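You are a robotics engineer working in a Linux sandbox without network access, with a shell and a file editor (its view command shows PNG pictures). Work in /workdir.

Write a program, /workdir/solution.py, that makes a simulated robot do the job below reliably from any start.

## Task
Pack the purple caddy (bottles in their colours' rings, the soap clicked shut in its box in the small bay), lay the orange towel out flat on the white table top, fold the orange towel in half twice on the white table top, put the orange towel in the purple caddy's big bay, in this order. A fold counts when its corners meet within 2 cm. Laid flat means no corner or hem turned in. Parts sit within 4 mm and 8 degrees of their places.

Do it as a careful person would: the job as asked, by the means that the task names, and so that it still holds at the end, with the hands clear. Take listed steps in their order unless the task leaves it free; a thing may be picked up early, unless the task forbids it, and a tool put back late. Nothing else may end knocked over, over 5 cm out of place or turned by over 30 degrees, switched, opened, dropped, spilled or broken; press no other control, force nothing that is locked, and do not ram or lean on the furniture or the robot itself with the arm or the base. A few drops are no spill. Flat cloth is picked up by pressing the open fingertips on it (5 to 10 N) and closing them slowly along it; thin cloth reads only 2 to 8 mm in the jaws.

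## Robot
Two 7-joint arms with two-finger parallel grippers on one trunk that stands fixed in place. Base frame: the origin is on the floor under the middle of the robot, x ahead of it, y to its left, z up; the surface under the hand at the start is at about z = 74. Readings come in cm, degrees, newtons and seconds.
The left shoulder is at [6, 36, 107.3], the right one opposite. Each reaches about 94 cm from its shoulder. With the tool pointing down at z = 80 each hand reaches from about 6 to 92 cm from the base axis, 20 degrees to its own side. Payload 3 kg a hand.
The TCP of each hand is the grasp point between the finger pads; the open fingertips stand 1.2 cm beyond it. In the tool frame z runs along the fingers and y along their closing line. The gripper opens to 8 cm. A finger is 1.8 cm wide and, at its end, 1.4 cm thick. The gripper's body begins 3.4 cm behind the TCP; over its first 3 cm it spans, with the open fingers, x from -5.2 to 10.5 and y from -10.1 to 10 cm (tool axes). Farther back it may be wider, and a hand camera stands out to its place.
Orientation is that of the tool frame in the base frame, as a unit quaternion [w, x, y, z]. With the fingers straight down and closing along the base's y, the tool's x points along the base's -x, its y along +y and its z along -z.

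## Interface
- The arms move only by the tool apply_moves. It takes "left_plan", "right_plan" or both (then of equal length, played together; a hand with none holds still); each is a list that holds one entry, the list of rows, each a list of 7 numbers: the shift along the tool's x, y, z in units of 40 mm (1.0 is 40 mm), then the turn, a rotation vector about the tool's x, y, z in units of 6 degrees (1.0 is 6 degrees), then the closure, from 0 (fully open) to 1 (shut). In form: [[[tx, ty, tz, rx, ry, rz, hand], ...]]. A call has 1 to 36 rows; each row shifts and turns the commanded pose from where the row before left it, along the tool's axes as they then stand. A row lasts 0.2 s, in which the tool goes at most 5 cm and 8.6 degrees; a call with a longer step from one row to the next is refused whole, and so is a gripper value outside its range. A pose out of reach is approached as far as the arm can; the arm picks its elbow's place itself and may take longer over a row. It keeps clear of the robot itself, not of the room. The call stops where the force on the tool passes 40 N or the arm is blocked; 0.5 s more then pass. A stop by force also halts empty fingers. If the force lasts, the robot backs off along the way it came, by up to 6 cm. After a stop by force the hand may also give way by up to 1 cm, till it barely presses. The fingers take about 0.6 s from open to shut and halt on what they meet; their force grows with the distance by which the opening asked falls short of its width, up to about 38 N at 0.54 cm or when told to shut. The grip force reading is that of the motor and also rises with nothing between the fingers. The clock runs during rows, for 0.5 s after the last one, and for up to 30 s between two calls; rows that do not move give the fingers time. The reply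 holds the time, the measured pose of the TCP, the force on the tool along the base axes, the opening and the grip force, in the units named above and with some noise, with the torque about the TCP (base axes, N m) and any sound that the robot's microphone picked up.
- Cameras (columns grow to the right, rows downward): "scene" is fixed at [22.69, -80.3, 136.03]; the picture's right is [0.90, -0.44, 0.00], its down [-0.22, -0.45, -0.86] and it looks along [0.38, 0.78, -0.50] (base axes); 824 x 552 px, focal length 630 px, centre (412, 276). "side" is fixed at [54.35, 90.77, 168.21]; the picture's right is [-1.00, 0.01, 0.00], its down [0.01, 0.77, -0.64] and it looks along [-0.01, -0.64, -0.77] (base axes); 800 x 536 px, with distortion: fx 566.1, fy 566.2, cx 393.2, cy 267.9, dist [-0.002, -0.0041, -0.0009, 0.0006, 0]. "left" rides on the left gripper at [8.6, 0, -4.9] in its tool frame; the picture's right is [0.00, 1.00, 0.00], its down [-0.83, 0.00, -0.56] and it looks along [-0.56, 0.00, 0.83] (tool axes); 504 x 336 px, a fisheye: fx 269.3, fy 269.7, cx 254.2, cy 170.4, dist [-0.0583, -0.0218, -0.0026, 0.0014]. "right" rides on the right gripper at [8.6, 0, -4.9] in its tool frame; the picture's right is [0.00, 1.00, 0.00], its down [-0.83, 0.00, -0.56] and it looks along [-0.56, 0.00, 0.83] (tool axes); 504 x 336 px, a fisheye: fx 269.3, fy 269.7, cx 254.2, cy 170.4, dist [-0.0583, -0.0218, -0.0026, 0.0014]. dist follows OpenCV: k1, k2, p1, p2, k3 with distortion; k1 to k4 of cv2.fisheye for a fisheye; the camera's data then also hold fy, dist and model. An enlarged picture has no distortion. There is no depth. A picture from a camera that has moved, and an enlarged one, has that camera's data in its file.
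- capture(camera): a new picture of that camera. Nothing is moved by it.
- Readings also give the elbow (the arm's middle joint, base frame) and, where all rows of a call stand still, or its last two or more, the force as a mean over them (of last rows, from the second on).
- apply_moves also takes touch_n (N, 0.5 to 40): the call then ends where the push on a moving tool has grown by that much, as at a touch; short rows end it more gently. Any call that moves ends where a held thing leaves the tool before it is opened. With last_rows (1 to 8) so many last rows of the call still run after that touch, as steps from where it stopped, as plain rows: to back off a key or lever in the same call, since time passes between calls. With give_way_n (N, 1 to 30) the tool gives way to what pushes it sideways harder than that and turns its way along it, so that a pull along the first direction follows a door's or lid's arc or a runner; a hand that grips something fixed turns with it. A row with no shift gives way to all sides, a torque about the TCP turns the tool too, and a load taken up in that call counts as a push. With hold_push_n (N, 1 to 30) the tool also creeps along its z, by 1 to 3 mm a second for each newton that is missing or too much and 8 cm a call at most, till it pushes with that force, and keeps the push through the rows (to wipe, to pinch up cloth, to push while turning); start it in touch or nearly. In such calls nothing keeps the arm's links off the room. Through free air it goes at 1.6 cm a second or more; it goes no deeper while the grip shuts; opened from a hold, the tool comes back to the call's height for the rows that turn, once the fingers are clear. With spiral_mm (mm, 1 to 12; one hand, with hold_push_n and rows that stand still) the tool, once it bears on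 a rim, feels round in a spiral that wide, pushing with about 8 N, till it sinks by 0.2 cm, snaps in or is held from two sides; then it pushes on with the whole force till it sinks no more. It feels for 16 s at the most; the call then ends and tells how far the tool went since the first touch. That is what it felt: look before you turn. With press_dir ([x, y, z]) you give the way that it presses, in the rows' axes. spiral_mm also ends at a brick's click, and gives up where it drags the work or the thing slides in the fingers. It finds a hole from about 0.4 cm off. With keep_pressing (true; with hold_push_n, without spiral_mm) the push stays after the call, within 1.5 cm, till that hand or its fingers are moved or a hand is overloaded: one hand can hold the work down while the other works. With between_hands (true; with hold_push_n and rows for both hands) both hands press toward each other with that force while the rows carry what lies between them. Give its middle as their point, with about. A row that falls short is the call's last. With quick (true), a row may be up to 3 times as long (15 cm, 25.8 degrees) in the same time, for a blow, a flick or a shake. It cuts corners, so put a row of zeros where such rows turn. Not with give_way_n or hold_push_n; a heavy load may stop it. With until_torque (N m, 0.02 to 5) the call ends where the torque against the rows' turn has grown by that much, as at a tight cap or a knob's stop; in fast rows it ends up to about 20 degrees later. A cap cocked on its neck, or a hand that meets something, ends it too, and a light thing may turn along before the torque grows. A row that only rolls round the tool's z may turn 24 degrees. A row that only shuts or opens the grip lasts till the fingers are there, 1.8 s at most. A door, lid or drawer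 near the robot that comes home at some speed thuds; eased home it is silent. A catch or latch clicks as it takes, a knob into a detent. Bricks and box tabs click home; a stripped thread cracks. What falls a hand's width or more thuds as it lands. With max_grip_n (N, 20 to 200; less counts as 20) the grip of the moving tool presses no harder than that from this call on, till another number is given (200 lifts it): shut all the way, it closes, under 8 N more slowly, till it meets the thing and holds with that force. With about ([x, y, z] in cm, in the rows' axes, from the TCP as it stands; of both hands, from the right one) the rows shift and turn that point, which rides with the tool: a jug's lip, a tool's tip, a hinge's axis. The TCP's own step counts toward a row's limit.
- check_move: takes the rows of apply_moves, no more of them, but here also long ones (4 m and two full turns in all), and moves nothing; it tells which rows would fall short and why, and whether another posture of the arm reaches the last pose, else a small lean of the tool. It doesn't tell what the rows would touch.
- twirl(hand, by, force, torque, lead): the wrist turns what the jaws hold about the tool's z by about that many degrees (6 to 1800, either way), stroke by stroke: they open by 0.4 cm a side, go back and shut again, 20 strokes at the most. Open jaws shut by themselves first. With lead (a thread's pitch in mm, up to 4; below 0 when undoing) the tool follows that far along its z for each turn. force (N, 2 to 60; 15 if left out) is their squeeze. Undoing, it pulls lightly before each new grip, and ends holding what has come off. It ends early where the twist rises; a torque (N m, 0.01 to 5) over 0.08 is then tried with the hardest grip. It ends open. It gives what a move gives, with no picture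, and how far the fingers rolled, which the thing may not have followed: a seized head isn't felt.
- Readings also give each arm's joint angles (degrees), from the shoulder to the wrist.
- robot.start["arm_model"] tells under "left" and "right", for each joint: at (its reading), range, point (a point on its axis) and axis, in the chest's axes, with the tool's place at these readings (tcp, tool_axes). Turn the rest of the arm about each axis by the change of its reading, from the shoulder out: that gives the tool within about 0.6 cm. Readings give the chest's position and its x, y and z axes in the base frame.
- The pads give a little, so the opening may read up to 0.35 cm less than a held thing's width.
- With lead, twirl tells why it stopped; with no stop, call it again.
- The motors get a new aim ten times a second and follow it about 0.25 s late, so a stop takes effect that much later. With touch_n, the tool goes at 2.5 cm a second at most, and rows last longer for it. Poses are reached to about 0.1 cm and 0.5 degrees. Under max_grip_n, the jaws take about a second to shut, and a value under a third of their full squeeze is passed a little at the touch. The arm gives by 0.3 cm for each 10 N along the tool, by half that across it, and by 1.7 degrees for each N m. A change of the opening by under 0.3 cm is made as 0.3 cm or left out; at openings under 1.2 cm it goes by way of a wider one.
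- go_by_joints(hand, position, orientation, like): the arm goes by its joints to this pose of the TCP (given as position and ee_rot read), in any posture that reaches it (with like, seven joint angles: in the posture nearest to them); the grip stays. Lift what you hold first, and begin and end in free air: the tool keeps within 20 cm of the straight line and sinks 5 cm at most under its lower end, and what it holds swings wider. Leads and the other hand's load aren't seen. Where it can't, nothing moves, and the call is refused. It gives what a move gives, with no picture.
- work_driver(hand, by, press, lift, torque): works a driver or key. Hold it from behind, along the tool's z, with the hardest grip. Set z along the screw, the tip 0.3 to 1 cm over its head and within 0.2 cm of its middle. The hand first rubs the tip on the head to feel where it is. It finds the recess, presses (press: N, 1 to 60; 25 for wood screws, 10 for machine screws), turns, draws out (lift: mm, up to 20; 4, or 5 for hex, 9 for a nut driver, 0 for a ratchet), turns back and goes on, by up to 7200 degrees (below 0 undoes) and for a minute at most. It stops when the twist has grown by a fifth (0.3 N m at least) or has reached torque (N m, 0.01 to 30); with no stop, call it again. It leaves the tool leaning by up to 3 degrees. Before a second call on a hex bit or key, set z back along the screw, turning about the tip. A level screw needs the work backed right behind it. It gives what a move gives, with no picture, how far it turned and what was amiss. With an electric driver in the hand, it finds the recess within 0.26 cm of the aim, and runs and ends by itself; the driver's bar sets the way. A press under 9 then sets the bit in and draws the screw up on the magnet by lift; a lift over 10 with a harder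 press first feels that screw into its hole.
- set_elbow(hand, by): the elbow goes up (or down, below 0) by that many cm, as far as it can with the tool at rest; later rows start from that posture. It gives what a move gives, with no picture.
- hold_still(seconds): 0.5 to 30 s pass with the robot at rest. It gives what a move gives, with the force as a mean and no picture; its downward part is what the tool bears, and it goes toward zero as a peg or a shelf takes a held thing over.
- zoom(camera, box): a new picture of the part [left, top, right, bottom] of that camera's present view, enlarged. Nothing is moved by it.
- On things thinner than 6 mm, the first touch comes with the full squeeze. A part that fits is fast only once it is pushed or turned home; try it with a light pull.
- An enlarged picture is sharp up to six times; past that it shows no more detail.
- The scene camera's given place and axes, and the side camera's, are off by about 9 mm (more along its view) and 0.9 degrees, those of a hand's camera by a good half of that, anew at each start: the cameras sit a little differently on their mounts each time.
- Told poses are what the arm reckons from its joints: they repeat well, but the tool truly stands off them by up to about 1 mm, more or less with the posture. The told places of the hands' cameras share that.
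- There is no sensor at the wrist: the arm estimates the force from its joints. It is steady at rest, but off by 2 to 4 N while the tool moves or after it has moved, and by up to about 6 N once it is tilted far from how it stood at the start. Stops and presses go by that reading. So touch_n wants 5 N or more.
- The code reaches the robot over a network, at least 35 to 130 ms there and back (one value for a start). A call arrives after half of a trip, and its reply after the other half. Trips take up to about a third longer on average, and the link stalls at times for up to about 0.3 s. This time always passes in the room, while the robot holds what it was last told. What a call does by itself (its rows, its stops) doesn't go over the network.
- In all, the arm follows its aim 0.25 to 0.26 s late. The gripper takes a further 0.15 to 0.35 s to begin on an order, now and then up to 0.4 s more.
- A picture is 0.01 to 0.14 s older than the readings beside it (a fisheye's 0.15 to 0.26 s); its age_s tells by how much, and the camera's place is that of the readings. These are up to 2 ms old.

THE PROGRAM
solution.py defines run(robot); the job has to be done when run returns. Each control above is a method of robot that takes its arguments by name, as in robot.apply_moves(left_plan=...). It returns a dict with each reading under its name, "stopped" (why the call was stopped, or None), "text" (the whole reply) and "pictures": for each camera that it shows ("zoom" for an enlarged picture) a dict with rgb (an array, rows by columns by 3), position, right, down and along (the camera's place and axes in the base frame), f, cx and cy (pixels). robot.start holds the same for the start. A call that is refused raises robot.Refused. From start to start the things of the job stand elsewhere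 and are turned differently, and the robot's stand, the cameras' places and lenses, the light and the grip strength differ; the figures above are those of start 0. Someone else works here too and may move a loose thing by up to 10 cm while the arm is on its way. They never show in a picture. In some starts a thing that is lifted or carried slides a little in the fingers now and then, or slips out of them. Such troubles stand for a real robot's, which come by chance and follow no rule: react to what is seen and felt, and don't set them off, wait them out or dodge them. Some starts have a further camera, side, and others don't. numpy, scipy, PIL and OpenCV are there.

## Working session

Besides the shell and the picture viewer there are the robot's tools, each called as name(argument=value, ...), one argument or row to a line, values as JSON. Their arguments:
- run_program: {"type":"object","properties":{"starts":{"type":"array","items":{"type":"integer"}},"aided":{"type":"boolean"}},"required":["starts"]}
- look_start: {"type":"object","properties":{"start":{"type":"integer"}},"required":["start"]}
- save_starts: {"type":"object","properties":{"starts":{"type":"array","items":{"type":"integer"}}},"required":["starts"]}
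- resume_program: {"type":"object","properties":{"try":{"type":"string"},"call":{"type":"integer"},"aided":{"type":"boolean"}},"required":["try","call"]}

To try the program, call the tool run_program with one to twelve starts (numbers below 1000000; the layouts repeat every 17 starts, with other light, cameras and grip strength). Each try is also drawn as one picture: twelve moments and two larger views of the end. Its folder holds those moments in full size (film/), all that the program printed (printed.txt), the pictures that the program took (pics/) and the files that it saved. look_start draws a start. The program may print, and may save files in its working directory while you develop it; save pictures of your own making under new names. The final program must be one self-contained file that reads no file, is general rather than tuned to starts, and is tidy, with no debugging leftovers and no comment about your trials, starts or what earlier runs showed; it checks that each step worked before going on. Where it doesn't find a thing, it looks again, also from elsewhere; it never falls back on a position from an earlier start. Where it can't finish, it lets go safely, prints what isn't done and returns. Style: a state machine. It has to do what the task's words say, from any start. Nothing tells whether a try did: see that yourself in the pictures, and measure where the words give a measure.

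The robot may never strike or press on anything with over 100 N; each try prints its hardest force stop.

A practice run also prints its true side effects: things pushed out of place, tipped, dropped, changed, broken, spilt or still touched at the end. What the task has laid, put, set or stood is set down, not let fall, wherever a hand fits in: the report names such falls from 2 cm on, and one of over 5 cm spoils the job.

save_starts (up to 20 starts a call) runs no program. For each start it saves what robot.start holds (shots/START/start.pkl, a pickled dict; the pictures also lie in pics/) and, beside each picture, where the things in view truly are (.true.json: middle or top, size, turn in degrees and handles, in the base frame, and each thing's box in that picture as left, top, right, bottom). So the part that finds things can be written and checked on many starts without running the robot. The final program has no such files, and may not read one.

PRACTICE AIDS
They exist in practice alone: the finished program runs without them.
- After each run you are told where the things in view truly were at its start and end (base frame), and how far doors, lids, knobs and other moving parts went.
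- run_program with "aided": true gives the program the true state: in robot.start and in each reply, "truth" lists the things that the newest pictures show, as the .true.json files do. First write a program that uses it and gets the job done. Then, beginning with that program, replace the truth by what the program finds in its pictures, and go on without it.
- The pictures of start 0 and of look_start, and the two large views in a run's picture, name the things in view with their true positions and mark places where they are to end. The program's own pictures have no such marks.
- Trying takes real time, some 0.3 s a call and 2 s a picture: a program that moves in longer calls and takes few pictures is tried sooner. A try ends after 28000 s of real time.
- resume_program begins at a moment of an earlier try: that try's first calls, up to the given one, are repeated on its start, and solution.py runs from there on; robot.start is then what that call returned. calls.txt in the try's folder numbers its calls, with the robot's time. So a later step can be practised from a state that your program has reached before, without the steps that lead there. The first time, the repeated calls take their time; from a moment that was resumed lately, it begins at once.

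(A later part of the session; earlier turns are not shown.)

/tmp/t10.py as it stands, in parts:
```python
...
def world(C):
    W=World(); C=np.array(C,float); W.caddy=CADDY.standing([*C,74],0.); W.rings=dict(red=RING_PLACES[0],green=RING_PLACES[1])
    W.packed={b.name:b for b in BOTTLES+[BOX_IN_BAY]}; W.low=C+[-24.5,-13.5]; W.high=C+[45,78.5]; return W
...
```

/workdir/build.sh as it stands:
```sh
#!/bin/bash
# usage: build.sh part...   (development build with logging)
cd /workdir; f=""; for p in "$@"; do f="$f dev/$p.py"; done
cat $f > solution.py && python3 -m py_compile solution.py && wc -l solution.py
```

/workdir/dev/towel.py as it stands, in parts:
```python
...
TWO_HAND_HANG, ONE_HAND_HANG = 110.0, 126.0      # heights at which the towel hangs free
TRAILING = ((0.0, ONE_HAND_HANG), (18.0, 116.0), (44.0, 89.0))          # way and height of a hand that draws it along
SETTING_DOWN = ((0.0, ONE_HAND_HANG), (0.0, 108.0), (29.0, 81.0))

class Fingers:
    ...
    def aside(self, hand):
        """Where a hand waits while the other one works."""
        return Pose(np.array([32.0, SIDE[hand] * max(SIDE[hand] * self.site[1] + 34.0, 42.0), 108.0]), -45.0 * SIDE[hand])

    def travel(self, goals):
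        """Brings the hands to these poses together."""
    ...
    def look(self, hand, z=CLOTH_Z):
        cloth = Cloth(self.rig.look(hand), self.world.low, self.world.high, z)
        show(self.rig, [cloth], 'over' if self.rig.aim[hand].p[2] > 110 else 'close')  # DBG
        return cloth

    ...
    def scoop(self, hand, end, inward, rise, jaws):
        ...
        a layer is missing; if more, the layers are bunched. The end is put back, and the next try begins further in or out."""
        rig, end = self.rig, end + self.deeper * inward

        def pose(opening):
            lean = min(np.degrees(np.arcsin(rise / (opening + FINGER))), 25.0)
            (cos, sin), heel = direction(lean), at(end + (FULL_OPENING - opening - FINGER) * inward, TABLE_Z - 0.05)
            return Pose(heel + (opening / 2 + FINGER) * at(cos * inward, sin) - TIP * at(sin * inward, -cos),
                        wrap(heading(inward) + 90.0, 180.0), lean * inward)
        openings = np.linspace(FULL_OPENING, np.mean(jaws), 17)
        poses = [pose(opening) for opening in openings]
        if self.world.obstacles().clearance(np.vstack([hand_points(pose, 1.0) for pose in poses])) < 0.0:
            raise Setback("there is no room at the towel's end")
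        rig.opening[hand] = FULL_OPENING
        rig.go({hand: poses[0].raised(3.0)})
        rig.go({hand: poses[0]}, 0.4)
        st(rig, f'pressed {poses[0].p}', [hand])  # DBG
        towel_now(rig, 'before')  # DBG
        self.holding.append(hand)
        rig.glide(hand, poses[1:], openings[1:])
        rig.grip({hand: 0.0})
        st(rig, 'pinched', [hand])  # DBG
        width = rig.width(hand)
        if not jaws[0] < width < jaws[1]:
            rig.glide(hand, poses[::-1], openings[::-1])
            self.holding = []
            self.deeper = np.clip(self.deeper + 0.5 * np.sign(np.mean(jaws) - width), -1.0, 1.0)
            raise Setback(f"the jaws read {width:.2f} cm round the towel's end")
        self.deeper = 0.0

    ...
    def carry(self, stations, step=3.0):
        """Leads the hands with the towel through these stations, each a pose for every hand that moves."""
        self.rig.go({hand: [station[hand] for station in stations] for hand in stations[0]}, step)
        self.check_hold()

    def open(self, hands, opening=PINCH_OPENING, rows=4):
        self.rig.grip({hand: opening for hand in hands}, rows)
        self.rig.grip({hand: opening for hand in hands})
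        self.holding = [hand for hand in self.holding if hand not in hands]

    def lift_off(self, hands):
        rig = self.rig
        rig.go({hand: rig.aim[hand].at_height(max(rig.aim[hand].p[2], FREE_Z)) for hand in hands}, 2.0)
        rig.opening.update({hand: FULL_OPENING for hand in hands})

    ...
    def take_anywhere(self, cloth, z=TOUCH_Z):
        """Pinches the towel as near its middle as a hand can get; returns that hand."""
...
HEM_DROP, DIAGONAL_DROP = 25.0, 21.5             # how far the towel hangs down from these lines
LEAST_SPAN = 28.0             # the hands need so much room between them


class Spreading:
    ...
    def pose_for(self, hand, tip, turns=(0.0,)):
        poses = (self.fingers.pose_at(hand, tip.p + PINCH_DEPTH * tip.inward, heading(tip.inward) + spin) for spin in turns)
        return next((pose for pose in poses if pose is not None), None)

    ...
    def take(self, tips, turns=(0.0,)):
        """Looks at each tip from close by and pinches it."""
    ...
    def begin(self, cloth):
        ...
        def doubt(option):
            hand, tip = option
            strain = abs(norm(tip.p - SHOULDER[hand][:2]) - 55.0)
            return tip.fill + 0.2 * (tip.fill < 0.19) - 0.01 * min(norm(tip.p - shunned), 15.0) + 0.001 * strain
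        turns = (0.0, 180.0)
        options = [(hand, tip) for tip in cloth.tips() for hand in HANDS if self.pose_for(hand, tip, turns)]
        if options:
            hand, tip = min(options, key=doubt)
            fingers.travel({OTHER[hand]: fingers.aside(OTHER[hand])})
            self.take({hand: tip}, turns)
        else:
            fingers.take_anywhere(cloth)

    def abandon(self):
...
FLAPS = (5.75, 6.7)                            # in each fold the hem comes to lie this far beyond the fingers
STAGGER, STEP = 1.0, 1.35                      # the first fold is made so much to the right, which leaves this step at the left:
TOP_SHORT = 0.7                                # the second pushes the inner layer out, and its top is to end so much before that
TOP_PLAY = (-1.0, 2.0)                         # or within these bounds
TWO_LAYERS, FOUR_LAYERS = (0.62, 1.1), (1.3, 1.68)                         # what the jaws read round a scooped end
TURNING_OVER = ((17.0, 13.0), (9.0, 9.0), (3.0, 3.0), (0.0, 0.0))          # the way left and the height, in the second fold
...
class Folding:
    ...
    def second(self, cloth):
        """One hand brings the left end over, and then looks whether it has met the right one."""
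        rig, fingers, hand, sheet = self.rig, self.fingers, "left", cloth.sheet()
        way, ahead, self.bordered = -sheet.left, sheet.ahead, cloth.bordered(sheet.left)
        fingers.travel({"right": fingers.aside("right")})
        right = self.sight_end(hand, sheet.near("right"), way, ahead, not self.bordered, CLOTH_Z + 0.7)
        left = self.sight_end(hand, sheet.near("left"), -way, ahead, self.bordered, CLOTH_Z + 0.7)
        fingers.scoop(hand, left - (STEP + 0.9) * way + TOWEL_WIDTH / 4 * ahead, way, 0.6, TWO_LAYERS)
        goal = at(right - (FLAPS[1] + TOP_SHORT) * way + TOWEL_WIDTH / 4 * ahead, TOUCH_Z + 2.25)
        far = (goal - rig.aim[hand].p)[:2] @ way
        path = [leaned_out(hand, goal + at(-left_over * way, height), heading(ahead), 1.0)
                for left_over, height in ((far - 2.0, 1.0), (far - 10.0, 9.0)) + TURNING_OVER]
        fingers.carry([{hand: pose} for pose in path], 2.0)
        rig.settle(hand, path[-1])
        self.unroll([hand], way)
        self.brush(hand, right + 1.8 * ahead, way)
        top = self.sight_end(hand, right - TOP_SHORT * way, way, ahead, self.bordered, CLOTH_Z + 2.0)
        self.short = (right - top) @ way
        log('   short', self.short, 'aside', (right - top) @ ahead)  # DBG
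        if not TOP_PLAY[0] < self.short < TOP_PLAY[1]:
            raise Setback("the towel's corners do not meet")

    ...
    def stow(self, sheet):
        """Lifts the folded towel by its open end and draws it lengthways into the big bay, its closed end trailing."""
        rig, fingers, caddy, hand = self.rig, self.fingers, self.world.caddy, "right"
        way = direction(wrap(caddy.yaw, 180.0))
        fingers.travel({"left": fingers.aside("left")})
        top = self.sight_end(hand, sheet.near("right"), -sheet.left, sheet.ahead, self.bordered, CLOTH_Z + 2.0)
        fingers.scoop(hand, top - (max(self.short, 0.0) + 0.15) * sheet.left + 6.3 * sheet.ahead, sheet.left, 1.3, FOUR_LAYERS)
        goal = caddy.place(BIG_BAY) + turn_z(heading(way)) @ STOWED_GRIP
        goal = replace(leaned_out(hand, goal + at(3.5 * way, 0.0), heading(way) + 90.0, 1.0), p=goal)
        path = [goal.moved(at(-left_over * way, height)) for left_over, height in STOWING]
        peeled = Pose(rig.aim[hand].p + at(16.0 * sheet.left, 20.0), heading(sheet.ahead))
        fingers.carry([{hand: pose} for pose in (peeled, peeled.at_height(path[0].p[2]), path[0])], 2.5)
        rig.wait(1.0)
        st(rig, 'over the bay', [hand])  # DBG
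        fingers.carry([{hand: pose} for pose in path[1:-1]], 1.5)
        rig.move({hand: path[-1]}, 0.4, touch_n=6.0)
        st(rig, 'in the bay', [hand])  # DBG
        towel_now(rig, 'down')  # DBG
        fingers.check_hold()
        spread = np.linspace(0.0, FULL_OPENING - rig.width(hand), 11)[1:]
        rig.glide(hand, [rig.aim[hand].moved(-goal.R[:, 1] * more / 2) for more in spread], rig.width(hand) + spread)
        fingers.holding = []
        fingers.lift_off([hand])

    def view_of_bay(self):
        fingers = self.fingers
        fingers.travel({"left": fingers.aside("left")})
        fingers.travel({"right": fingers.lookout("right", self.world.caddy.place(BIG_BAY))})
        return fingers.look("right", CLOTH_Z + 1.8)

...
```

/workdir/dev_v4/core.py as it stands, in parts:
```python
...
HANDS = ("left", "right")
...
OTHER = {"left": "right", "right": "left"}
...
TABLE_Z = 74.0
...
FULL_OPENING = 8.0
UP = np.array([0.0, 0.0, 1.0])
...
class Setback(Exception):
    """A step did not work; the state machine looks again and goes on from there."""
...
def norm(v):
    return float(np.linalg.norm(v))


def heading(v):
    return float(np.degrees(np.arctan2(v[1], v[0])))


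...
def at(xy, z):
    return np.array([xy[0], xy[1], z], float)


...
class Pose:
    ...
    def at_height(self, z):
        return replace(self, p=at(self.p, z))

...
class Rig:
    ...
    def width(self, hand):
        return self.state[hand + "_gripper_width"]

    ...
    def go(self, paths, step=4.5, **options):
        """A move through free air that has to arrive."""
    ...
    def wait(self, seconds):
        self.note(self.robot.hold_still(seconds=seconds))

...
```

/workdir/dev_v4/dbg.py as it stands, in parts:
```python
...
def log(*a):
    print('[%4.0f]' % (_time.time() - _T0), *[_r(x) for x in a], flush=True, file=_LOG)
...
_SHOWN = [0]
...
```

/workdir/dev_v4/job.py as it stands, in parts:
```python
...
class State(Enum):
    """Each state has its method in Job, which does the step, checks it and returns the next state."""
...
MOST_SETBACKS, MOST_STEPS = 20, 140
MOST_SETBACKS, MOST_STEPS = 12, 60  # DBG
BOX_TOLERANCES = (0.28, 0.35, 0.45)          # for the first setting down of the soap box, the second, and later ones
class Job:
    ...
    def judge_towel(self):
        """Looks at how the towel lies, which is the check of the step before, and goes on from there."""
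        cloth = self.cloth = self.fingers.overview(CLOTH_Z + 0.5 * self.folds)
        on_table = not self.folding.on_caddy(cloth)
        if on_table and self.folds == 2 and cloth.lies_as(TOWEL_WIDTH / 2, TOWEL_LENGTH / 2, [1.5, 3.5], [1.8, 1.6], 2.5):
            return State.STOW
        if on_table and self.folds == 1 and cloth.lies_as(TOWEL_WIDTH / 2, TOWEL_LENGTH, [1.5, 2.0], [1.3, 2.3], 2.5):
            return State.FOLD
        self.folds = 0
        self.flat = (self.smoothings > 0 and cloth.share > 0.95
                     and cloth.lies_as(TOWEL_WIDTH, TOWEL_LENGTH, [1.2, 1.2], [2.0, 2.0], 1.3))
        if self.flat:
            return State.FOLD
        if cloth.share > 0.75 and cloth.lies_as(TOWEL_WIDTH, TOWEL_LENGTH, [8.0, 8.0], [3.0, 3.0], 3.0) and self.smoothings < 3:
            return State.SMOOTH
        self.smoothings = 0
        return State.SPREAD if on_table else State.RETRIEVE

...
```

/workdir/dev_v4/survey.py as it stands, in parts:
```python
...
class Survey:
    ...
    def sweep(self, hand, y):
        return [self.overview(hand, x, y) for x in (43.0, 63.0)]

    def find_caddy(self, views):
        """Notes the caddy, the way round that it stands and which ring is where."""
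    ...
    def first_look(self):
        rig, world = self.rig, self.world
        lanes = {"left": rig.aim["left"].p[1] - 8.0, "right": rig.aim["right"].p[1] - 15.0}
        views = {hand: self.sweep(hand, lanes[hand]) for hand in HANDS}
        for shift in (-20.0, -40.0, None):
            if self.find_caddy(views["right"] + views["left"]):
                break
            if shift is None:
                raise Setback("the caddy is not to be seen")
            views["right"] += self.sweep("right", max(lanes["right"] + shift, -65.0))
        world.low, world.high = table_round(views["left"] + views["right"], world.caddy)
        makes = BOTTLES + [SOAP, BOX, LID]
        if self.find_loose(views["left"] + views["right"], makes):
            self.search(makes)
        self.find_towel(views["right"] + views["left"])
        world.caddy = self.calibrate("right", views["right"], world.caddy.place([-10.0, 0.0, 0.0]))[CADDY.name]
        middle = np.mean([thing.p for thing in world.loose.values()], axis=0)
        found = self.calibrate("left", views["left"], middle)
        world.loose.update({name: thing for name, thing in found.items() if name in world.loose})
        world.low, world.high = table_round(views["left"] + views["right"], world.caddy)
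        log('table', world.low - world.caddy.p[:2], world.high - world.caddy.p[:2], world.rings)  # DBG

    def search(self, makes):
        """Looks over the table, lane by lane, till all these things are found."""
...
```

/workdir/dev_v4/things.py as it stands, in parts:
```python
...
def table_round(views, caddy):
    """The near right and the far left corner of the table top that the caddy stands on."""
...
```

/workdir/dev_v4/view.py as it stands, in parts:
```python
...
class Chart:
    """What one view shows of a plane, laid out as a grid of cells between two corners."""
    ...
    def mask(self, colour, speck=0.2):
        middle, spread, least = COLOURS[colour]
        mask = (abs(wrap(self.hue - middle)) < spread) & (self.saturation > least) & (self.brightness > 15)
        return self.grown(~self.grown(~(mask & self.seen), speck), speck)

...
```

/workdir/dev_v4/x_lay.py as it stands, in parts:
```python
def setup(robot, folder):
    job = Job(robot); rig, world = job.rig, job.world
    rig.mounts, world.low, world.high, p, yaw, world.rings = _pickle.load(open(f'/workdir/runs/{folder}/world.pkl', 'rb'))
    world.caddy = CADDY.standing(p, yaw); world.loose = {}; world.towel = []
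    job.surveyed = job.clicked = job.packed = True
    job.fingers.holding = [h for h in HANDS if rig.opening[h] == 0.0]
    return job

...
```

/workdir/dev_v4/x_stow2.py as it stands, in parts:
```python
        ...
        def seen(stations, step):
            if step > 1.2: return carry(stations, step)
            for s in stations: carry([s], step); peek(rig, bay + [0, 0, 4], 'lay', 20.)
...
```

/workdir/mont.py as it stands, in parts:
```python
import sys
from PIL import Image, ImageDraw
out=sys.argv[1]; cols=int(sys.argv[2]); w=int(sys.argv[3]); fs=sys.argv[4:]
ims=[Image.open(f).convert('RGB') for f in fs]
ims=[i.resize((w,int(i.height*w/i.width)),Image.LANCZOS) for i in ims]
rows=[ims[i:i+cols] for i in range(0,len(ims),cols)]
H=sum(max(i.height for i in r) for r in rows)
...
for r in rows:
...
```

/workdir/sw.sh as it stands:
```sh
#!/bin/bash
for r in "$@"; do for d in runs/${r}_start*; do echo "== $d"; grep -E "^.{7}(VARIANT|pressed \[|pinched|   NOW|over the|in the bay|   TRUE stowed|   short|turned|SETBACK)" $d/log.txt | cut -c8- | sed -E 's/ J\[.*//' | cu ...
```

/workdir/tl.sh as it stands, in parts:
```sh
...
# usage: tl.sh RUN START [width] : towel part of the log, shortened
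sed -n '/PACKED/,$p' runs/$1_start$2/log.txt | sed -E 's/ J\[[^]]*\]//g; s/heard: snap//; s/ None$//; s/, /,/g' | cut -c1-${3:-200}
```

```bash
cd /workdir; python3 - <<'EOF'
p='dev/survey.py'; s=open(p).read()
a=s.index('        lanes = {"left": rig.aim'); b=s.index('        world.low, world.high = table_round(views["left"] + views["right"], world.caddy)\n        makes')
s=s[:a]+'''        views, lane = {"right": []}, np.clip(rig.aim["right"].p[1] - 15.0, -55.0, -10.0)
        for y in (lane, lane - 20.0, lane - 40.0):
            views["right"] += self.sweep("right", max(y, -65.0))
            if self.find_caddy(views["right"]):
                break
        else:
            raise Setback("the caddy is not to be seen")
        world.high[1] = max(table_round([rig.look("left")] + views["right"], world.caddy)[1][1], world.caddy.p[1] + 56.0)
        views["left"] = self.sweep("left", min(rig.aim["left"].p[1] - 8.0, world.high[1] - 16.0))
'''+s[b:]
open(p,'w').write(s)
EOF
cat tm.py; python3 mont.py /tmp/m.png 6 260 runs/112_start77/t{01,03,04,05,07,08,09,11,12,13,15,16}_*.png
```

```text
import sys,glob,cv2,numpy as np,os
# tm.py RUN kinds start... : the towel pictures of each start in a row (kinds: far|close|all)
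rows=[]
for s in sys.argv[3:]:
    fs=sorted(glob.glob(f'runs/{sys.argv[1]}_start{s}/t[0-9]*.png'))
    fs=[f for f in fs if sys.argv[2]=='all' or sys.argv[2] in f]
    ims=[cv2.resize(cv2.imread(f)[60:, 20:400],(220,184),interpolation=cv2.INTER_AREA) for f in fs]
    for f,i in zip(fs,ims): cv2.putText(i,s+':'+os.path.basename(f)[1:3],(3,14),0,0.5,(0,0,255),2)
    rows+=[ims[k:k+9] for k in range(0,len(ims),9)]
n=max(map(len,rows))
cv2.imwrite('/tmp/m.png',np.vstack([np.hstack(r+[r[0]*0]*(n-len(r))) for r in rows]))
```

View /tmp/m.png

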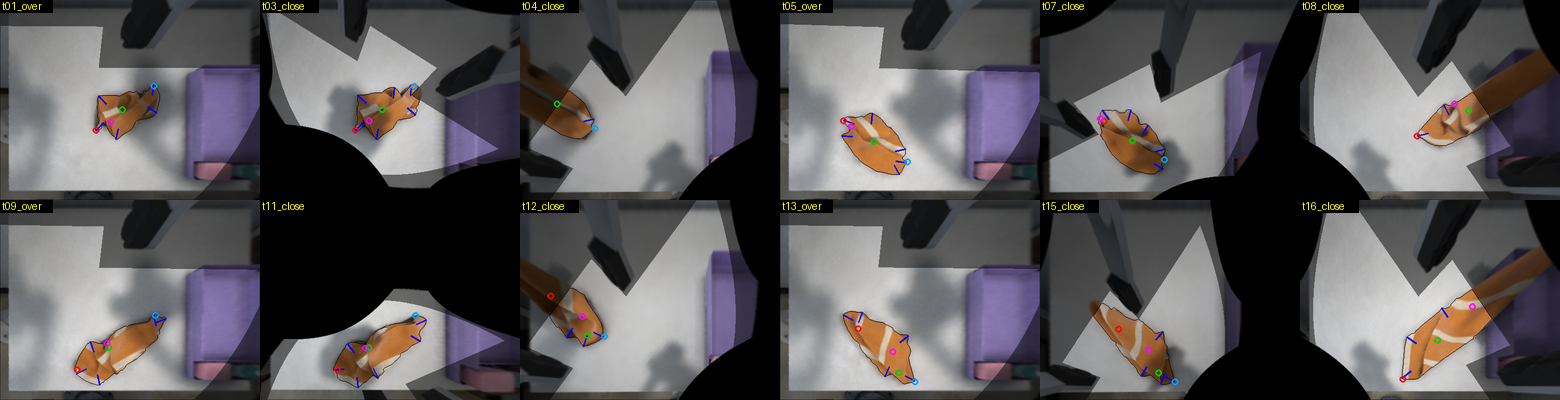

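```bash
cd /workdir; cat > tips.py <<'EOF'
import re,glob,numpy as np,sys
C=[]
for d in [d for r in ('060','071','112') for d in sorted(glob.glob(f'runs/{r}_start*'))]:
    L=[l[7:].strip() for l in open(d+'/log.txt')]
    true=None; bunch=None; first=True; last=None
    for i,l in enumerate(L):
        if l.startswith('cloth') and 'TRUE [' in l:
            m=re.search(r'TRUE \[.*?(\[\[.*\]\])\]',l)
            if m: true=np.array(eval(m[1])); share=float(re.search(r'share (\S+)',l)[1])
        if l.startswith('set down'):
            ps=re.findall(r'[lr] (\[.*?\])',l); bunch=np.array(eval(ps[0]))[:2] if len(ps)==1 and last=='trailing' else None
        if l.startswith('trailing'): last='trailing'
        elif l.startswith(('stretched','pinched','STATE FOLD')): last=None
        if l.startswith('tips [[') and 'hem None' in l:
            tips=eval(l[5:l.index(' hem')])
            nxt=[x for x in L[i:i+14]]
            pr=next((x for x in nxt if x.startswith('pressed')),None); tr=next((x for x in nxt if x.startswith('trailing')),None); pi=next((x for x in nxt if x.startswith('pinched')),None)
            if pr and tr and pi:
                p=np.array(eval(re.search(r'\[.*?\]',pr)[0]))[:2]; spans=eval(tr[tr.rindex('['):]) if tr.endswith(']') else []
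                C.append(dict(d=d[5:],true=true,tips=tips,bunch=bunch,first=first,p=p,span=max(spans,default=0),w=float(re.search(r' w(\S+)',pi)[1]),share=share))
            first=False; bunch=None
for c in C:
    t=c['true']; k=int(np.argmin([np.linalg.norm(np.array(p)-c['p']) for p,f in c['tips']]))
    s=[]
    for j,(p,f) in enumerate(c['tips']):
        dd=np.sort(np.linalg.norm(t[:,:2]-p,axis=1))
        s.append(('*' if j==k else ' ')+('C' if dd[0]<3 else '-')+('2' if dd[1]<7 else ' ')+'%.2f'%f+('/%2.0f'%np.linalg.norm(np.array(p)-c['bunch']) if c['bunch'] is not None else ''))
    print('%-12s %s sh %.2f w %.2f span %2.0f |'%(c['d'],'F' if c['first'] else 'B' if c['bunch'] is not None else ' ',c['share'],c['w'],c['span']),' '.join(s[:7]))
EOF
python3 tips.py | sort -k2,2 -s | cut -c1-150
```

```text
060_start52    sh 0.83 w 0.48 span 38 |  C 0.19 *C 0.28  C 0.29  C 0.31  - 0.39
060_start59    sh 0.75 w 0.52 span 42 |  C 0.16 *C 0.28  C 0.31  - 0.36  - 0.40
071_start66    sh 0.23 w 0.70 span 33 |  - 0.18 *C20.26  - 0.29  - 0.30  -20.35  - 0.41
071_start66    sh 0.23 w 0.53 span 37 | *- 0.19  C20.28  - 0.29  - 0.31  -20.35
071_start69    sh 0.23 w 0.84 span 30 |  - 0.18 *C20.23  - 0.28  - 0.31
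071_start69    sh 0.23 w 1.10 span 34 | *- 0.20  C20.24  - 0.29  - 0.29
071_start69    sh 0.27 w 0.80 span 36 | *- 0.27  - 0.27  - 0.28  C20.31  - 0.39
112_start78    sh 0.26 w 1.16 span 13 | *- 0.28  - 0.29  - 0.32  C20.32
112_start80    sh 0.65 w 0.63 span 43 |  C 0.23 *C 0.24  C 0.30  - 0.31
112_start80    sh 0.73 w 0.80 span 39 | *- 0.27  C 0.29  C 0.30  - 0.35
112_start80    sh 0.47 w 0.45 span 42 | *C 0.27  C 0.28  C 0.30  C 0.30  - 0.35
112_start85    sh 0.25 w 1.15 span 12 | *- 0.27  - 0.28  - 0.31  C20.32
112_start85    sh 0.82 w 0.42 span 44 | *C 0.28  C 0.29  C 0.31  C 0.34
112_start88    sh 0.75 w 0.42 span 42 |  C 0.29 *C 0.29  - 0.34  -20.34
112_start91    sh 0.26 w 1.12 span 12 | *- 0.27  C20.28  - 0.28  - 0.31
060_start51  B sh 0.25 w 0.85 span 35 |  C 0.26/ 7  - 0.30/ 9 *- 0.31/18  - 0.33/16  - 0.38/13  - 0.40/ 7
060_start54  B sh 0.19 w 1.02 span 25 | *C 0.20/ 9  - 0.27/13  - 0.31/10  - 0.32/11  - 0.37/10
060_start58  B sh 0.28 w 0.84 span 26 |  - 0.29/10 *- 0.30/17  C 0.31/ 7  - 0.37/13  - 0.39/ 7
060_start58  B sh 0.21 w 1.07 span 14 |  C 0.13/14 *- 0.31/13  C 0.32/12  - 0.36/ 9  - 0.40/10
060_start58  B sh 0.22 w 0.67 span 34 |  - 0.28/13  -20.29/ 7  - 0.31/11  - 0.34/13  C 0.34/10 *C 0.37/13
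060_start60  B sh 0.27 w 0.73 span 39 | *C 0.23/22  - 0.29/ 8  - 0.31/15  -20.33/ 9  C20.35/ 5
071_start63  B sh 0.30 w 1.22 span 17 |  - 0.13/35 *- 0.19/30  - 0.31/26  C 0.31/ 4  - 0.38/ 6  - 0.39/ 6  -20.39/27
071_start63  B sh 0.27 w 0.79 span 39 |  - 0.32/ 9 *- 0.33/24  - 0.35/ 7  - 0.41/ 7
071_start67  B sh 0.30 w 0.50 span 40 | *C 0.28/32  - 0.30/ 5  C 0.31/22  - 0.32/18  - 0.36/26  - 0.39/28
071_start68  B sh 0.28 w 0.69 span 34 |  C 0.16/ 6 *C 0.28/26  - 0.29/ 8  - 0.33/24  - 0.37/21
071_start71  B sh 0.28 w 0.68 span 19 | *C 0.28/25  - 0.29/ 8  - 0.33/25  - 0.34/17  C20.35/ 6  C20.36/ 4  - 0.39/22
071_start71  B sh 0.31 w 0.49 span 41 |  C 0.28/ 6  C 0.30/20 *C 0.30/28  - 0.37/ 9  - 0.38/25  - 0.39/18  - 0.40/12
071_start72  B sh 0.34 w 0.62 span 41 |  - 0.26/ 7 *C 0.27/35  C 0.31/21  C 0.36/ 7
112_start77  B sh 0.29 w 0.72 span 27 |  C20.27/ 5  -20.28/ 6 *- 0.35/25  - 0.38/21  - 0.39/ 9  C 0.39/24
112_start77  B sh 0.34 w 0.64 span 20 |  C 0.30/ 5  - 0.37/30 *- 0.37/24  C 0.37/33
112_start77  B sh 0.32 w 0.70 span 41 | *C20.29/31  - 0.31/ 8  - 0.31/19  - 0.35/22  - 0.40/ 6
112_start78  B sh 0.24 w 1.16 span 12 | *- 0.29/20  - 0.33/22  - 0.33/11  - 0.35/ 6  - 0.37/ 9  - 0.38/ 4
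112_start78  B sh 0.25 w 1.40 span 11 | *- 0.30/17  - 0.31/ 6  - 0.33/ 5  - 0.35/20  - 0.40/12
112_start78  B sh 0.22 w 1.20 span 11 | *- 0.28/17  - 0.29/ 9  - 0.32/ 6  C20.33/19
112_start78  B sh 0.22 w 0.96 span 14 | *- 0.30/17  C 0.32/ 8  - 0.32/ 7  C20.33/ 9  - 0.35/16  - 0.40/10
112_start78  B sh 0.22 w 0.92 span 29 | *C20.28/16  - 0.30/21  - 0.30/11  - 0.31/ 5
112_start78  B sh 0.27 w 0.64 span 35 | *C20.27/34  - 0.28/ 6  - 0.36/29  C20.37/ 7
112_start85  B sh 0.37 w 1.06 span 23 |  C 0.31/ 6  - 0.33/ 7 *- 0.33/24  C 0.39/14
112_start85  B sh 0.32 w 0.29 span 38 |  - 0.28/ 5 *C20.30/30  - 0.35/26  - 0.36/ 8  - 0.37/20
112_start85  B sh 0.26 w 0.90 span 16 |  - 0.28/ 6  - 0.29/12 *C20.30/20  - 0.34/16
112_start85  B sh 0.27 w 1.63 span 12 |  - 0.31/13 *- 0.31/23  C20.32/ 3  C 0.34/22  - 0.36/14
112_start85  B sh 0.24 w 0.77 span 36 |  - 0.27/ 6 *- 0.29/18  C20.29/20  - 0.36/13  - 0.37/10
112_start88  B sh 0.29 w 0.66 span 30 |  - 0.28/10 *- 0.29/26  C20.30/ 5  C 0.35/23  -20.39/ 7
112_start91  B sh 0.29 w 1.40 span 21 | *- 0.28/25  - 0.28/ 9  C20.32/ 5  - 0.36/16  -20.37/ 4  - 0.41/26
112_start91  B sh 0.25 w 0.94 span 33 |  - 0.14/ 8 *C 0.28/29  C 0.33/ 5  - 0.36/23  - 0.39/20
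112_start91  B sh 0.25 w 0.46 span 31 | *C20.28/20  - 0.28/10  - 0.30/16  - 0.31/ 5  - 0.40/13
112_start92  B sh 0.31 w 0.51 span 33 |  C 0.28/ 8  - 0.29/10 *- 0.30/26  - 0.39/22
060_start51  F sh 0.24 w 0.95 span 17 |  - 0.27 *C20.29  - 0.29  C 0.30  - 0.32
060_start52  F sh 0.25 w 0.41 span 35 | *C 0.25  - 0.29  - 0.30  C20.31  - 0.32  - 0.34
060_start53  F sh 0.23 w 0.34 span 33 | *C 0.26  - 0.27  - 0.29  - 0.30  C20.32
060_start54  F sh 0.24 w 1.44 span 13 | *C20.24  C 0.27  - 0.30  - 0.30  - 0.31
060_start55  F sh 0.22 w 0.51 span 40 | *C 0.22  - 0.28  C 0.29  - 0.31  - 0.33  - 0.38
060_start56  F sh 0.22 w 0.38 span 36 |  C20.15 *C 0.23  - 0.30  - 0.30  - 0.36  - 0.38
060_start58  F sh 0.23 w 1.22 span 15 | *C 0.23  C 0.27  - 0.30  - 0.32  -20.34  C 0.37  - 0.40
060_start59  F sh 0.23 w 0.81 span 32 | *C 0.26  C 0.29  - 0.29  - 0.31  - 0.33
060_start60  F sh 0.24 w 1.50 span 19 |  C 0.25 *C20.26  - 0.29  - 0.29  - 0.35
060_start61  F sh 0.21 w 0.39 span 36 | *C 0.20  - 0.30  - 0.30  C20.31  - 0.32  - 0.39
060_start62  F sh 0.23 w 0.42 span 37 | *C 0.21  - 0.27  - 0.28  - 0.33  C20.33  - 0.36
071_start63  F sh 0.23 w 0.59 span 32 |  - 0.26 *C 0.27  C 0.28  - 0.29  - 0.32  C 0.39
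071_start64  F sh 0.22 w 0.41 span 36 | *C 0.26  C20.27  -20.29  - 0.31  - 0.31
071_start65  F sh 0.23 w 0.40 span 37 | *C 0.23  C20.27  - 0.27  - 0.29  - 0.35
071_start66  F sh 0.25 w 0.62 span 31 | *C 0.27  - 0.31  C20.32  - 0.34  - 0.39
071_start67  F sh 0.21 w 1.05 span 21 |  C20.16  C 0.18 *- 0.28  -20.30  - 0.34
071_start68  F sh 0.24 w 1.13 span 15 |  - 0.26  C 0.28 *C20.29  - 0.30  - 0.31
071_start69  F sh 0.25 w 0.40 span 40 | *C 0.25  - 0.29  - 0.30  - 0.30  C20.32  - 0.32  -20.41
071_start70  F sh 0.23 w 0.47 span 33 | *C 0.25  - 0.27  - 0.28  - 0.30  C20.31
071_start71  F sh 0.24 w 1.48 span 15 | *C20.25  C 0.27  - 0.29  - 0.31  - 0.32
071_start72  F sh 0.22 w 1.18 span 26 |  C 0.18 *- 0.28  - 0.30  C 0.31  - 0.34  - 0.37
071_start76  F sh 0.23 w 0.72 span 31 | *C 0.27  C 0.28  - 0.30  C 0.30  - 0.33
112_start77  F sh 0.24 w 1.54 span 13 |  C 0.25 *C20.26  - 0.29  - 0.29  - 0.36
112_start78  F sh 0.22 w 0.40 span 35 | *C 0.20  - 0.29  - 0.30  C20.32  - 0.34  - 0.40
112_start80  F sh 0.23 w 0.45 span 41 | *C 0.28  C 0.28  - 0.28  - 0.28  - 0.31  C 0.40
112_start82  F sh 0.23 w 0.41 span 39 | *C 0.24  C20.28  - 0.28  - 0.29  - 0.35  - 0.40
112_start83  F sh 0.25 w 0.53 span 31 | *C 0.27  - 0.30  - 0.31  C20.33  - 0.38
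112_start85  F sh 0.24 w 1.22 span 20 |  - 0.26 *C20.29  - 0.29  C 0.29  - 0.32
112_start86  F sh 0.25 w 0.41 span 39 | *C 0.25  - 0.28  - 0.29  C20.31  - 0.32  - 0.37
112_start88  F sh 0.24 w 1.28 span 14 | *C20.23  C 0.26  - 0.29  - 0.30  - 0.32
112_start90  F sh 0.21 w 0.37 span 40 |  C20.16 *C 0.21  - 0.30  - 0.31  - 0.37  - 0.38  -20.38
112_start91  F sh 0.24 w 1.41 span 17 | *C20.25  C 0.27  - 0.29  - 0.30  - 0.35  - 0.39
112_start92  F sh 0.23 w 1.19 span 14 | *C 0.21  C 0.29  - 0.29  -20.34  - 0.34  C 0.37  - 0.39
112_start93  F sh 0.23 w 0.53 span 32 | *C 0.27  C 0.29  - 0.29  C 0.30  - 0.33
```

```bash
cd /workdir; awk '/STATE SMOOTH/{n++} n>=1{print}' runs/112_start92/log.txt | cut -c8- | sed -E 's/ J\[[^]]*\]//g; s/heard: snap//' | cut -c1-330 | head -42; ls runs/112_start92/t*.png | tail -16 | tr '\n' ' '
```

```text
STATE SMOOTH 624.8
pressed 642.0 l [65.06, 38.59, 75.97] F[1.6, 0.9, 3.7] w0.0 r [62.29, 2.83, 75.64] F[0.5, -0.5, 4.8] w0.0  None
drawn 645.0 l [70.32, 41.42, 75.95] F[-2.1, -3.4, 4.4] w0.0 r [70.2, 1.16, 75.65] F[-0.7, 4.5, 5.1] w0.0  None
pressed 664.0 l [49.25, 40.91, 75.76] F[-0.3, 0.8, 1.7] w0.0 r [47.38, 1.49, 75.63] F[0.2, -0.9, 3.0] w0.0  None
drawn 665.8 l [45.32, 41.6, 75.77] F[0.0, 2.2, 0.8] w0.0 r [45.12, 0.92, 75.66] F[2.2, 1.9, 3.1] w0.0  None
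STATE JUDGE_TOWEL 668.2
  cloth 20 share 0.98 whole True sides [27.44, 45.73, 27.48, 45.4] gaps [0.29, 0.38, 0.33, 0.3] corners [[43.23, -1.27], [70.66, -0.46], [70.15, 45.26], [42.7, 44.12]] TRUE [1.0, 75.1, [[70.0, 45.2, 74.3], [43.0, 44.0, 75.1], [43.0, -1.4, 74.3], [70.6, -0.1, 74.7]]]
  cloth 21 share 1.0 whole True sides [27.78, 46.19, 27.63, 45.83] gaps [0.26, 0.65, 0.44, 0.16] corners [[42.82, -1.29], [70.6, -0.76], [70.15, 45.42], [42.53, 44.54]] TRUE [1.0, 75.1, [[70.0, 45.2, 74.3], [43.0, 44.0, 75.1], [43.0, -1.4, 74.3], [70.6, -0.1, 74.7]]]
STATE FOLD 677.2
   corner left [70.15, 45.26] [70.26, 45.4]
   TRUE  [[70.0, 45.2, 74.3], [43.0, 44.0, 75.1], [43.0, -1.4, 74.3], [70.6, -0.1, 74.7]] 1.0 75.1
   corner right [70.66, -0.46] [70.73, -0.44]
   TRUE  [[70.0, 45.2, 74.3], [43.0, 44.0, 75.1], [43.0, -1.4, 74.3], [70.6, -0.1, 74.7]] 1.0 75.1
pressed 695.6 l [67.86, 42.33, 75.72] F[-0.9, 1.1, 2.7] w6.49 r [68.1, 2.51, 75.58] F[0.0, -0.9, 3.7] w6.49  None
pinched 715.2 l [67.85, 42.3, 75.7] F[-0.4, 0.3, 3.8] w0.61 r [68.15, 2.58, 75.66] F[0.7, 2.6, 2.1] w0.85  None
   corner left [45.39, 44.22] [45.02, 44.41]
   TRUE  [[59.6, 43.6, 81.4], [45.6, 44.2, 75.2], [45.8, -1.2, 74.3], [60.2, -0.6, 81.9]] 0.61 83.6
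   corner right [45.93, -1.18] [45.08, -2.02]
   TRUE  [[59.6, 43.6, 81.4], [45.6, 44.2, 75.2], [45.8, -1.2, 74.3], [60.2, -0.6, 81.9]] 0.61 83.6
turned over 726.3 l [50.98, 40.64, 76.77] F[-1.7, -0.2, 1.2] w0.51 r [50.72, 0.18, 76.83] F[0.8, 2.2, -0.1] w0.82  None
   NOW over [[51.0, 42.9, 75.9], [45.2, 44.2, 75.1], [45.4, -1.2, 74.3], [51.2, -2.1, 76.7]] 78.4
   swept [[0.0, 0.0], [0.0, 0.0]]
   NOW swept [[42.6, 42.5, 75.5], [45.2, 44.2, 75.1], [45.4, -1.1, 74.3], [45.7, -2.2, 75.5]] 76.0
STATE JUDGE_TOWEL 735.7
  cloth 26 share 0.5 whole True sides [13.5, 46.22, 14.43, 45.48] gaps [0.31, 0.64, 0.13, 0.55] corners [[45.78, -2.4], [59.27, -1.83], [57.0, 44.33], [42.63, 42.97]] TRUE [0.52, 76.0, [[42.6, 42.5, 75.5], [45.2, 44.2, 75.1], [45.4, -1.1, 74.3], [45.7, -2.2, 75.5]]]
  cloth 27 share 0.51 whole True sides [13.57, 46.96, 14.5, 45.95] gaps [0.51, 1.01, 0.12, 0.5] corners [[45.52, -2.48], [59.08, -2.13], [56.96, 44.78], [42.52, 43.38]] TRUE [0.52, 76.0, [[42.6, 42.5, 75.5], [45.2, 44.2, 75.1], [45.4, -1.1, 74.3], [45.7, -2.2, 75.5]]]
STATE FOLD 743.4
   stripe 2.18 0.63
   end left [45.78, -2.4] [45.76, -2.4] False
   TRUE  [[42.6, 42.5, 75.5], [45.2, 44.2, 75.1], [45.4, -1.1, 74.3], [45.7, -2.2, 75.5]] 0.52 76.0
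   stripe 2.08 0.6
   end left [42.63, 42.97] [42.8, 43.15] True
   TRUE  [[42.6, 42.5, 75.5], [45.2, 44.2, 75.1], [45.4, -1.1, 74.3], [45.7, -2.2, 75.5]] 0.52 76.0
pressed [49.82752077 41.96716064 75.49223381] 764.8 l [49.88, 41.96, 75.62] F[0.0, 0.3, 4.8] w7.99  None
   NOW before [[42.6, 42.5, 75.5], [45.2, 44.2, 75.1], [45.4, -1.1, 74.3], [45.7, -2.2, 75.5]] 76.0
pinched 769.6 l [50.1, 38.76, 75.78] F[0.2, 1.2, 3.7] w0.95  None
turned over 776.8 l [52.15, 5.5, 77.9] F[-2.0, -0.9, 2.5] w0.92  None
   NOW over [[44.6, 6.5, 79.7], [48.8, 6.7, 78.8], [45.2, -1.3, 74.3], [45.5, -2.3, 75.4]] 79.7
   swept [[0.0, -0.0]]
   NOW swept [[44.9, -1.0, 75.4], [47.4, -1.1, 76.1], [45.2, -1.3, 74.3], [45.4, -2.3, 75.0]] 77.7
   stripe 2.19 0.63
   end left [45.71, -1.7] [45.33, -1.41] True
runs/112_start92/t19_close.png runs/112_start92/t20_over.png runs/112_start92/t21_over.png runs/112_start92/t22_close.png runs/112_start92/t23_close.png runs/112_start92/t24_close.png runs/112_start92/t25_close.png runs/112_start92/t26_over.png runs/112_start92/t27_over.png runs/112_start92/t28_close.png runs/112_start92/t29_close.png runs/112_start92/t30_close.png runs/112_start92/t31_over.png runs/112_start92/t32_over.png runs/112_start92/t33_close.png runs/112_start92/t34_over.png 
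```

```bash
cd /workdir; python3 - <<'EOF'
p='dev/towel.py'; s=open(p).read()
def rep(a,b):
    global s
    assert s.count(a)==1,(s.count(a),a)
    s=s.replace(a,b)
rep("SETTING_DOWN = ((0.0, ONE_HAND_HANG), (0.0, 108.0), (29.0, 81.0))","SETTING_DOWN = ((4.0, ONE_HAND_HANG), (6.0, 108.0), (35.0, 81.0))")
rep('''            return tip.fill + 0.2 * (tip.fill < 0.19) - 0.01 * min(norm(tip.p - shunned), 15.0) + 0.001 * strain
        turns = (0.0, 180.0)
        options = [(hand, tip) for tip in cloth.tips() for hand in HANDS if self.pose_for(hand, tip, turns)]
        if options:
            hand, tip = min(options, key=doubt)
            fingers.travel({OTHER[hand]: fingers.aside(OTHER[hand])})
            self.take({hand: tip}, turns)
        else:
            fingers.take_anywhere(cloth)
''','''            return tip.fill + 0.2 * (tip.fill < 0.19) - 0.007 * norm(tip.p - shunned) + 0.001 * strain
        turns = (0.0, 180.0)
        options = [(hand, tip) for tip in cloth.tips() for hand in HANDS if self.pose_for(hand, tip, turns)]
        if not options:
            fingers.take_anywhere(cloth)
        for tries_left in (2, 1, 0) if options else ():
            hand, tip = min(options, key=doubt)
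            options = [option for option in options if norm(option[1].p - tip.p) > 8.0]
            fingers.travel({OTHER[hand]: fingers.aside(OTHER[hand])})
            self.take({hand: tip}, turns)
            if self.rig.width(hand) < BUNCH or not (options and tries_left):
                return
            fingers.open([hand])
            fingers.lift_off([hand])
''')
rep('''LEAST_SPAN = 28.0             # the hands need so much room between them
''','''LEAST_SPAN = 28.0             # the hands need so much room between them
BUNCH = 1.1                   # jaws that read more hold several parts of the towel, which then does not unfold
''')
rep("STAGGER, STEP = 1.0, 1.35 ","STAGGER, STEP = 0.5, 0.9  ")
rep("left - (STEP + 0.9) * way","left - (STEP + 0.45) * way")
rep("TWO_LAYERS, FOUR_LAYERS = (0.62, 1.1), (1.3, 1.68) ","TWO_LAYERS, FOUR_LAYERS = (0.6, 1.6), (1.27, 1.7)  ")
rep("np.linspace(FULL_OPENING, np.mean(jaws), 17)","np.linspace(FULL_OPENING, jaws[0] + 0.15, 17)")
rep("self.deeper + 0.5 * np.sign","self.deeper + 0.35 * np.sign")
rep('''        fingers.carry([{hand: pose} for pose in (peeled, peeled.at_height(path[0].p[2]), path[0])], 2.5)
        rig.wait(1.0)
''','''        fingers.carry([{hand: pose} for pose in (peeled, peeled.at_height(path[0].p[2]))], 2.5)
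        self.check_hanging(hand)
        fingers.carry([{hand: path[0]}], 2.5)
        rig.wait(1.0)
''')
rep('''    def view_of_bay(self):''','''    def check_hanging(self, hand):
        """The other hand looks under the lifted towel: a layer that has slipped out of the grip reaches down to the table."""
        grip, watch = self.rig.aim[hand].p, self.fingers.aside(OTHER[hand]).at_height(118.0)
        self.fingers.travel({OTHER[hand]: replace(watch, yaw=heading(grip - watch.p))})
        upright = np.array([[1.0, 0.0, 0.0], UP, [0.0, -1.0, 0.0]])
        chart = Chart(self.rig.look(OTHER[hand]), [-10.0, 0.0], [10.0, 30.0], 0.2, at(grip, TABLE_Z), upright)
        cv2.imwrite('hang%d.png' % _SHOWN[0], (chart.rgb // np.where(chart.seen, 1, 2)[..., None]).transpose(1, 0, 2)[::-1, :, ::-1])  # DBG
        lowest = chart.xy[chart.mask("orange", 0.6), 1].min(initial=np.inf)
        log('   hangs down to', lowest, chart.seen.mean())  # DBG
        if lowest < 4.0:
            raise Setback("a layer of the towel has slipped out of the grip")

    def view_of_bay(self):''')
open(p,'w').write(s)
p='dev/job.py'; s=open(p).read()
rep("TOWEL_LENGTH, [1.5, 2.0], [1.3, 2.3], 2.5)","TOWEL_LENGTH, [1.5, 2.0], [0.4, 1.8], 2.5)")
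rep("MOST_SETBACKS, MOST_STEPS = 12, 60  # DBG","MOST_SETBACKS, MOST_STEPS = 14, 75  # DBG")
open(p,'w').write(s)
EOF
echo '[{"folds":2}]' > variants.json; ./build.sh core view things plan world hands survey packing cloth towel dbg job x_setup x_run3
```

```text
2553 solution.py
```

resume_program(
  try="091_start10",
  call=343,
  aided=true,
)

```text
start 10: the program ran to its end; ended at 761 s after 33 calls; force stops 0; side effects: none; picture: runs/116_start10/film.png
truly, at the start (base frame, cm): soap box middle [36.3, 16.4, 75.8], turned 89.0 degrees; soap bar middle [48.9, 10.4, 75.7], turned -120.0 degrees; shampoo bottle middle [27.6, 19.6, 79.5], turned 165.0 degrees; rinse bottle middle [61.0, 9.2, 79.5], turned -73.0 degrees; soap box lid middle [33.1, 4.7, 75.3], turned -167.0 degrees; orange towel middle [50.8, -20.5, 76.6], its own corners [[43.9, -11.3, 74.8], [51.8, -19.5, 74.3], [60.9, -31.7, 74.3], [45.8, -13.0, 78.8]], 22% lying open; white table top top [58.5, -17.5, 74.0], turned -90.0 degrees; purple caddy's big bay top [51.4, -50.0, 74.5], turned -90.0 degrees; bath caddy middle [48.0, -50.0, 76.9], turned -90.0 degrees; floor fan vanes middle [58.8, 51.9, 99.0], turned to 0.0 degrees (shut 0.0, open 180.0)
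truly, at the end (base frame, cm): soap box middle [31.7, -43.8, 76.3], turned -90.0 degrees; shampoo bottle middle [31.8, -51.7, 80.0], turned 156.0 degrees; rinse bottle middle [31.6, -58.2, 80.0], turned -152.0 degrees; soap box lid middle [31.7, -43.8, 78.9], turned 90.0 degrees; orange towel middle [52.4, -48.4, 75.7], its own corners [[63.7, -54.6, 75.9], [63.5, -54.5, 76.5], [62.9, -53.8, 74.8], [64.1, -53.9, 75.5]], 26% lying open; white table top top [58.5, -17.5, 74.0], turned -90.0 degrees; purple caddy's big bay top [51.5, -50.0, 74.5], turned -90.0 degrees; floor fan vanes middle [58.8, 51.9, 99.0], turned to 0.0 degrees (shut 0.0, open 180.0); bath caddy middle [48.1, -50.0, 76.9], turned -90.0 degrees
truly, parts that move: floor fan vanes turns from 0 (shut) to 180 (open) degrees: 0 at the start, 0 to 0 on the way, 0 at the end
[ WARN:0@63.113] global loadsave.cpp:1063 imwrite_ Unsupported depth image for selected encoder is fallbacked to CV_8U.
The job is done.
```

```bash
cd /workdir; ./sw.sh 116; grep -E "hangs" runs/116_start10/log.txt; ls runs/116_start10/pics | tail -12 | tr '\n' ' '; f=$(ls runs/116_start10/pics/*_left.png | tail -1); python3 mont.py /tmp/m.png 2 500 runs/116_start10/hang*.png $f
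```

```text
== runs/116_start10
VARIANT {'folds': 2}
pressed [ 53.42376092 -24.62893211  75.88527733] 713.9 r [53.43, -24.62, 76.01] F[0.2, -0.3, 2.6] w8.0
   NOW before [[47.4, -28.1, 75.5], [47.8, -27.7, 76.1], [48.3, -27.8, 74.3], [48.1, -28.3, 74.9]] 78.3
pinched 720.3 r [53.45, -21.88, 76.09] F[1.3, -0.7, 5.2] w1.48
over the bay 735.6 r [37.77, -49.02, 105.44] F[1.1, 0.2, -0.4] w1.25
in the bay 743.4 r [57.83, -48.94, 77.55] F[0.9, 1.6, 2.3] w1.25
   NOW down [[59.9, -54.2, 79.4], [58.0, -54.9, 80.5], [60.7, -52.5, 75.2], [60.3, -53.1, 78.1]] 80.9
   TRUE stowed [[63.7, -54.6, 75.9], [63.5, -54.5, 76.5], [62.9, -53.8, 74.8], [64.1, -53.9, 75.5]] 0.26 77.7
[  63]    hangs down to 12.0 0.5
399_right.json 399_right.png 405_right.json 405_right.png 408_scene.json 408_scene.png 414_left.json 414_left.png 419_scene.json 419_scene.png 426_right.json 426_right.png 
```

View /tmp/m.png

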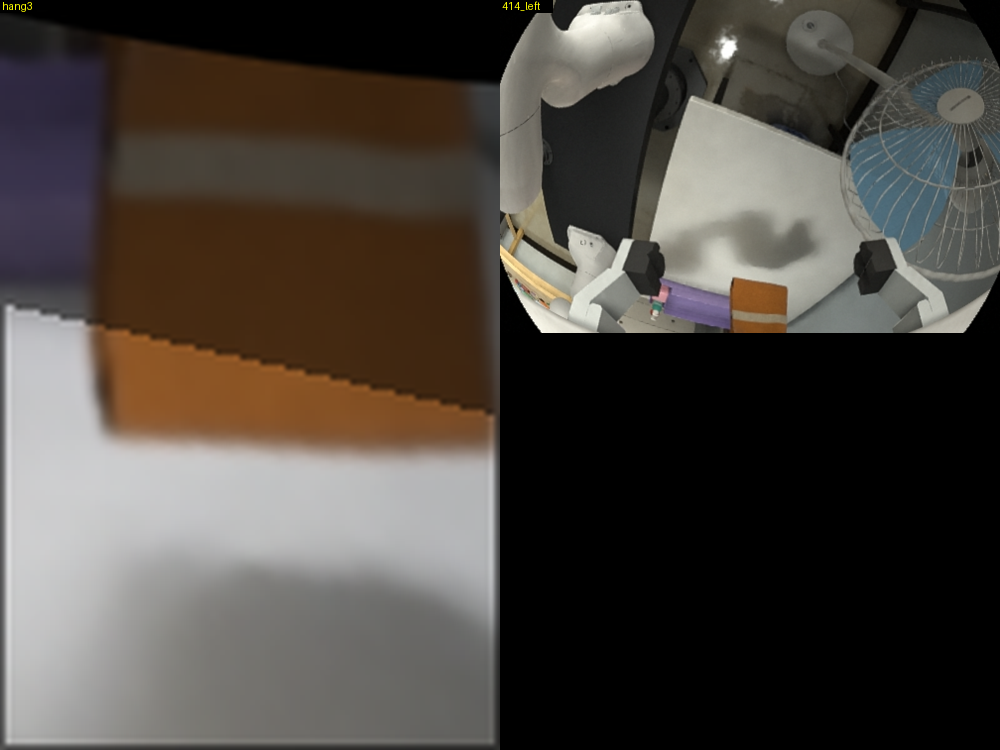

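```bash
cd /workdir; python3 - <<'EOF'
p='dev/towel.py'; s=open(p).read()
s=s.replace("self.fingers.travel({OTHER[hand]: replace(watch, yaw=heading(grip - watch.p))})","self.rig.go({OTHER[hand]: replace(watch, yaw=heading(grip - watch.p))})")
s=s.replace("if lowest < 4.0:","if lowest < 7.0:")
s=s.replace("[..., None]).transpose(1, 0, 2)[::-1, :, ::-1])","[..., None]).clip(0, 255).astype(np.uint8).transpose(1, 0, 2)[::-1, :, ::-1])")
open(p,'w').write(s)
EOF
cat > dev/x_run5.py <<'EOF'

def run(robot):
    job = setup(robot, '041_start10')
    job.fingers.holding = []; job.rig.opening.update(left=8.0, right=8.0)
    job.flat, job.folds, job.smoothings = True, 2, 1
    job.folding.bordered, job.folding.short = True, 0.53
    job.run(State.JUDGE_TOWEL)
    job.flat, job.folds, job.smoothings, job.stowed = True, 2, 1, False
    global MOST_STEPS
    MOST_STEPS = 7
    job.run(State.REGAIN_TOWEL)
EOF
./build.sh core view things plan world hands survey packing cloth towel dbg job x_setup x_run5
```

```text
2553 solution.py
```

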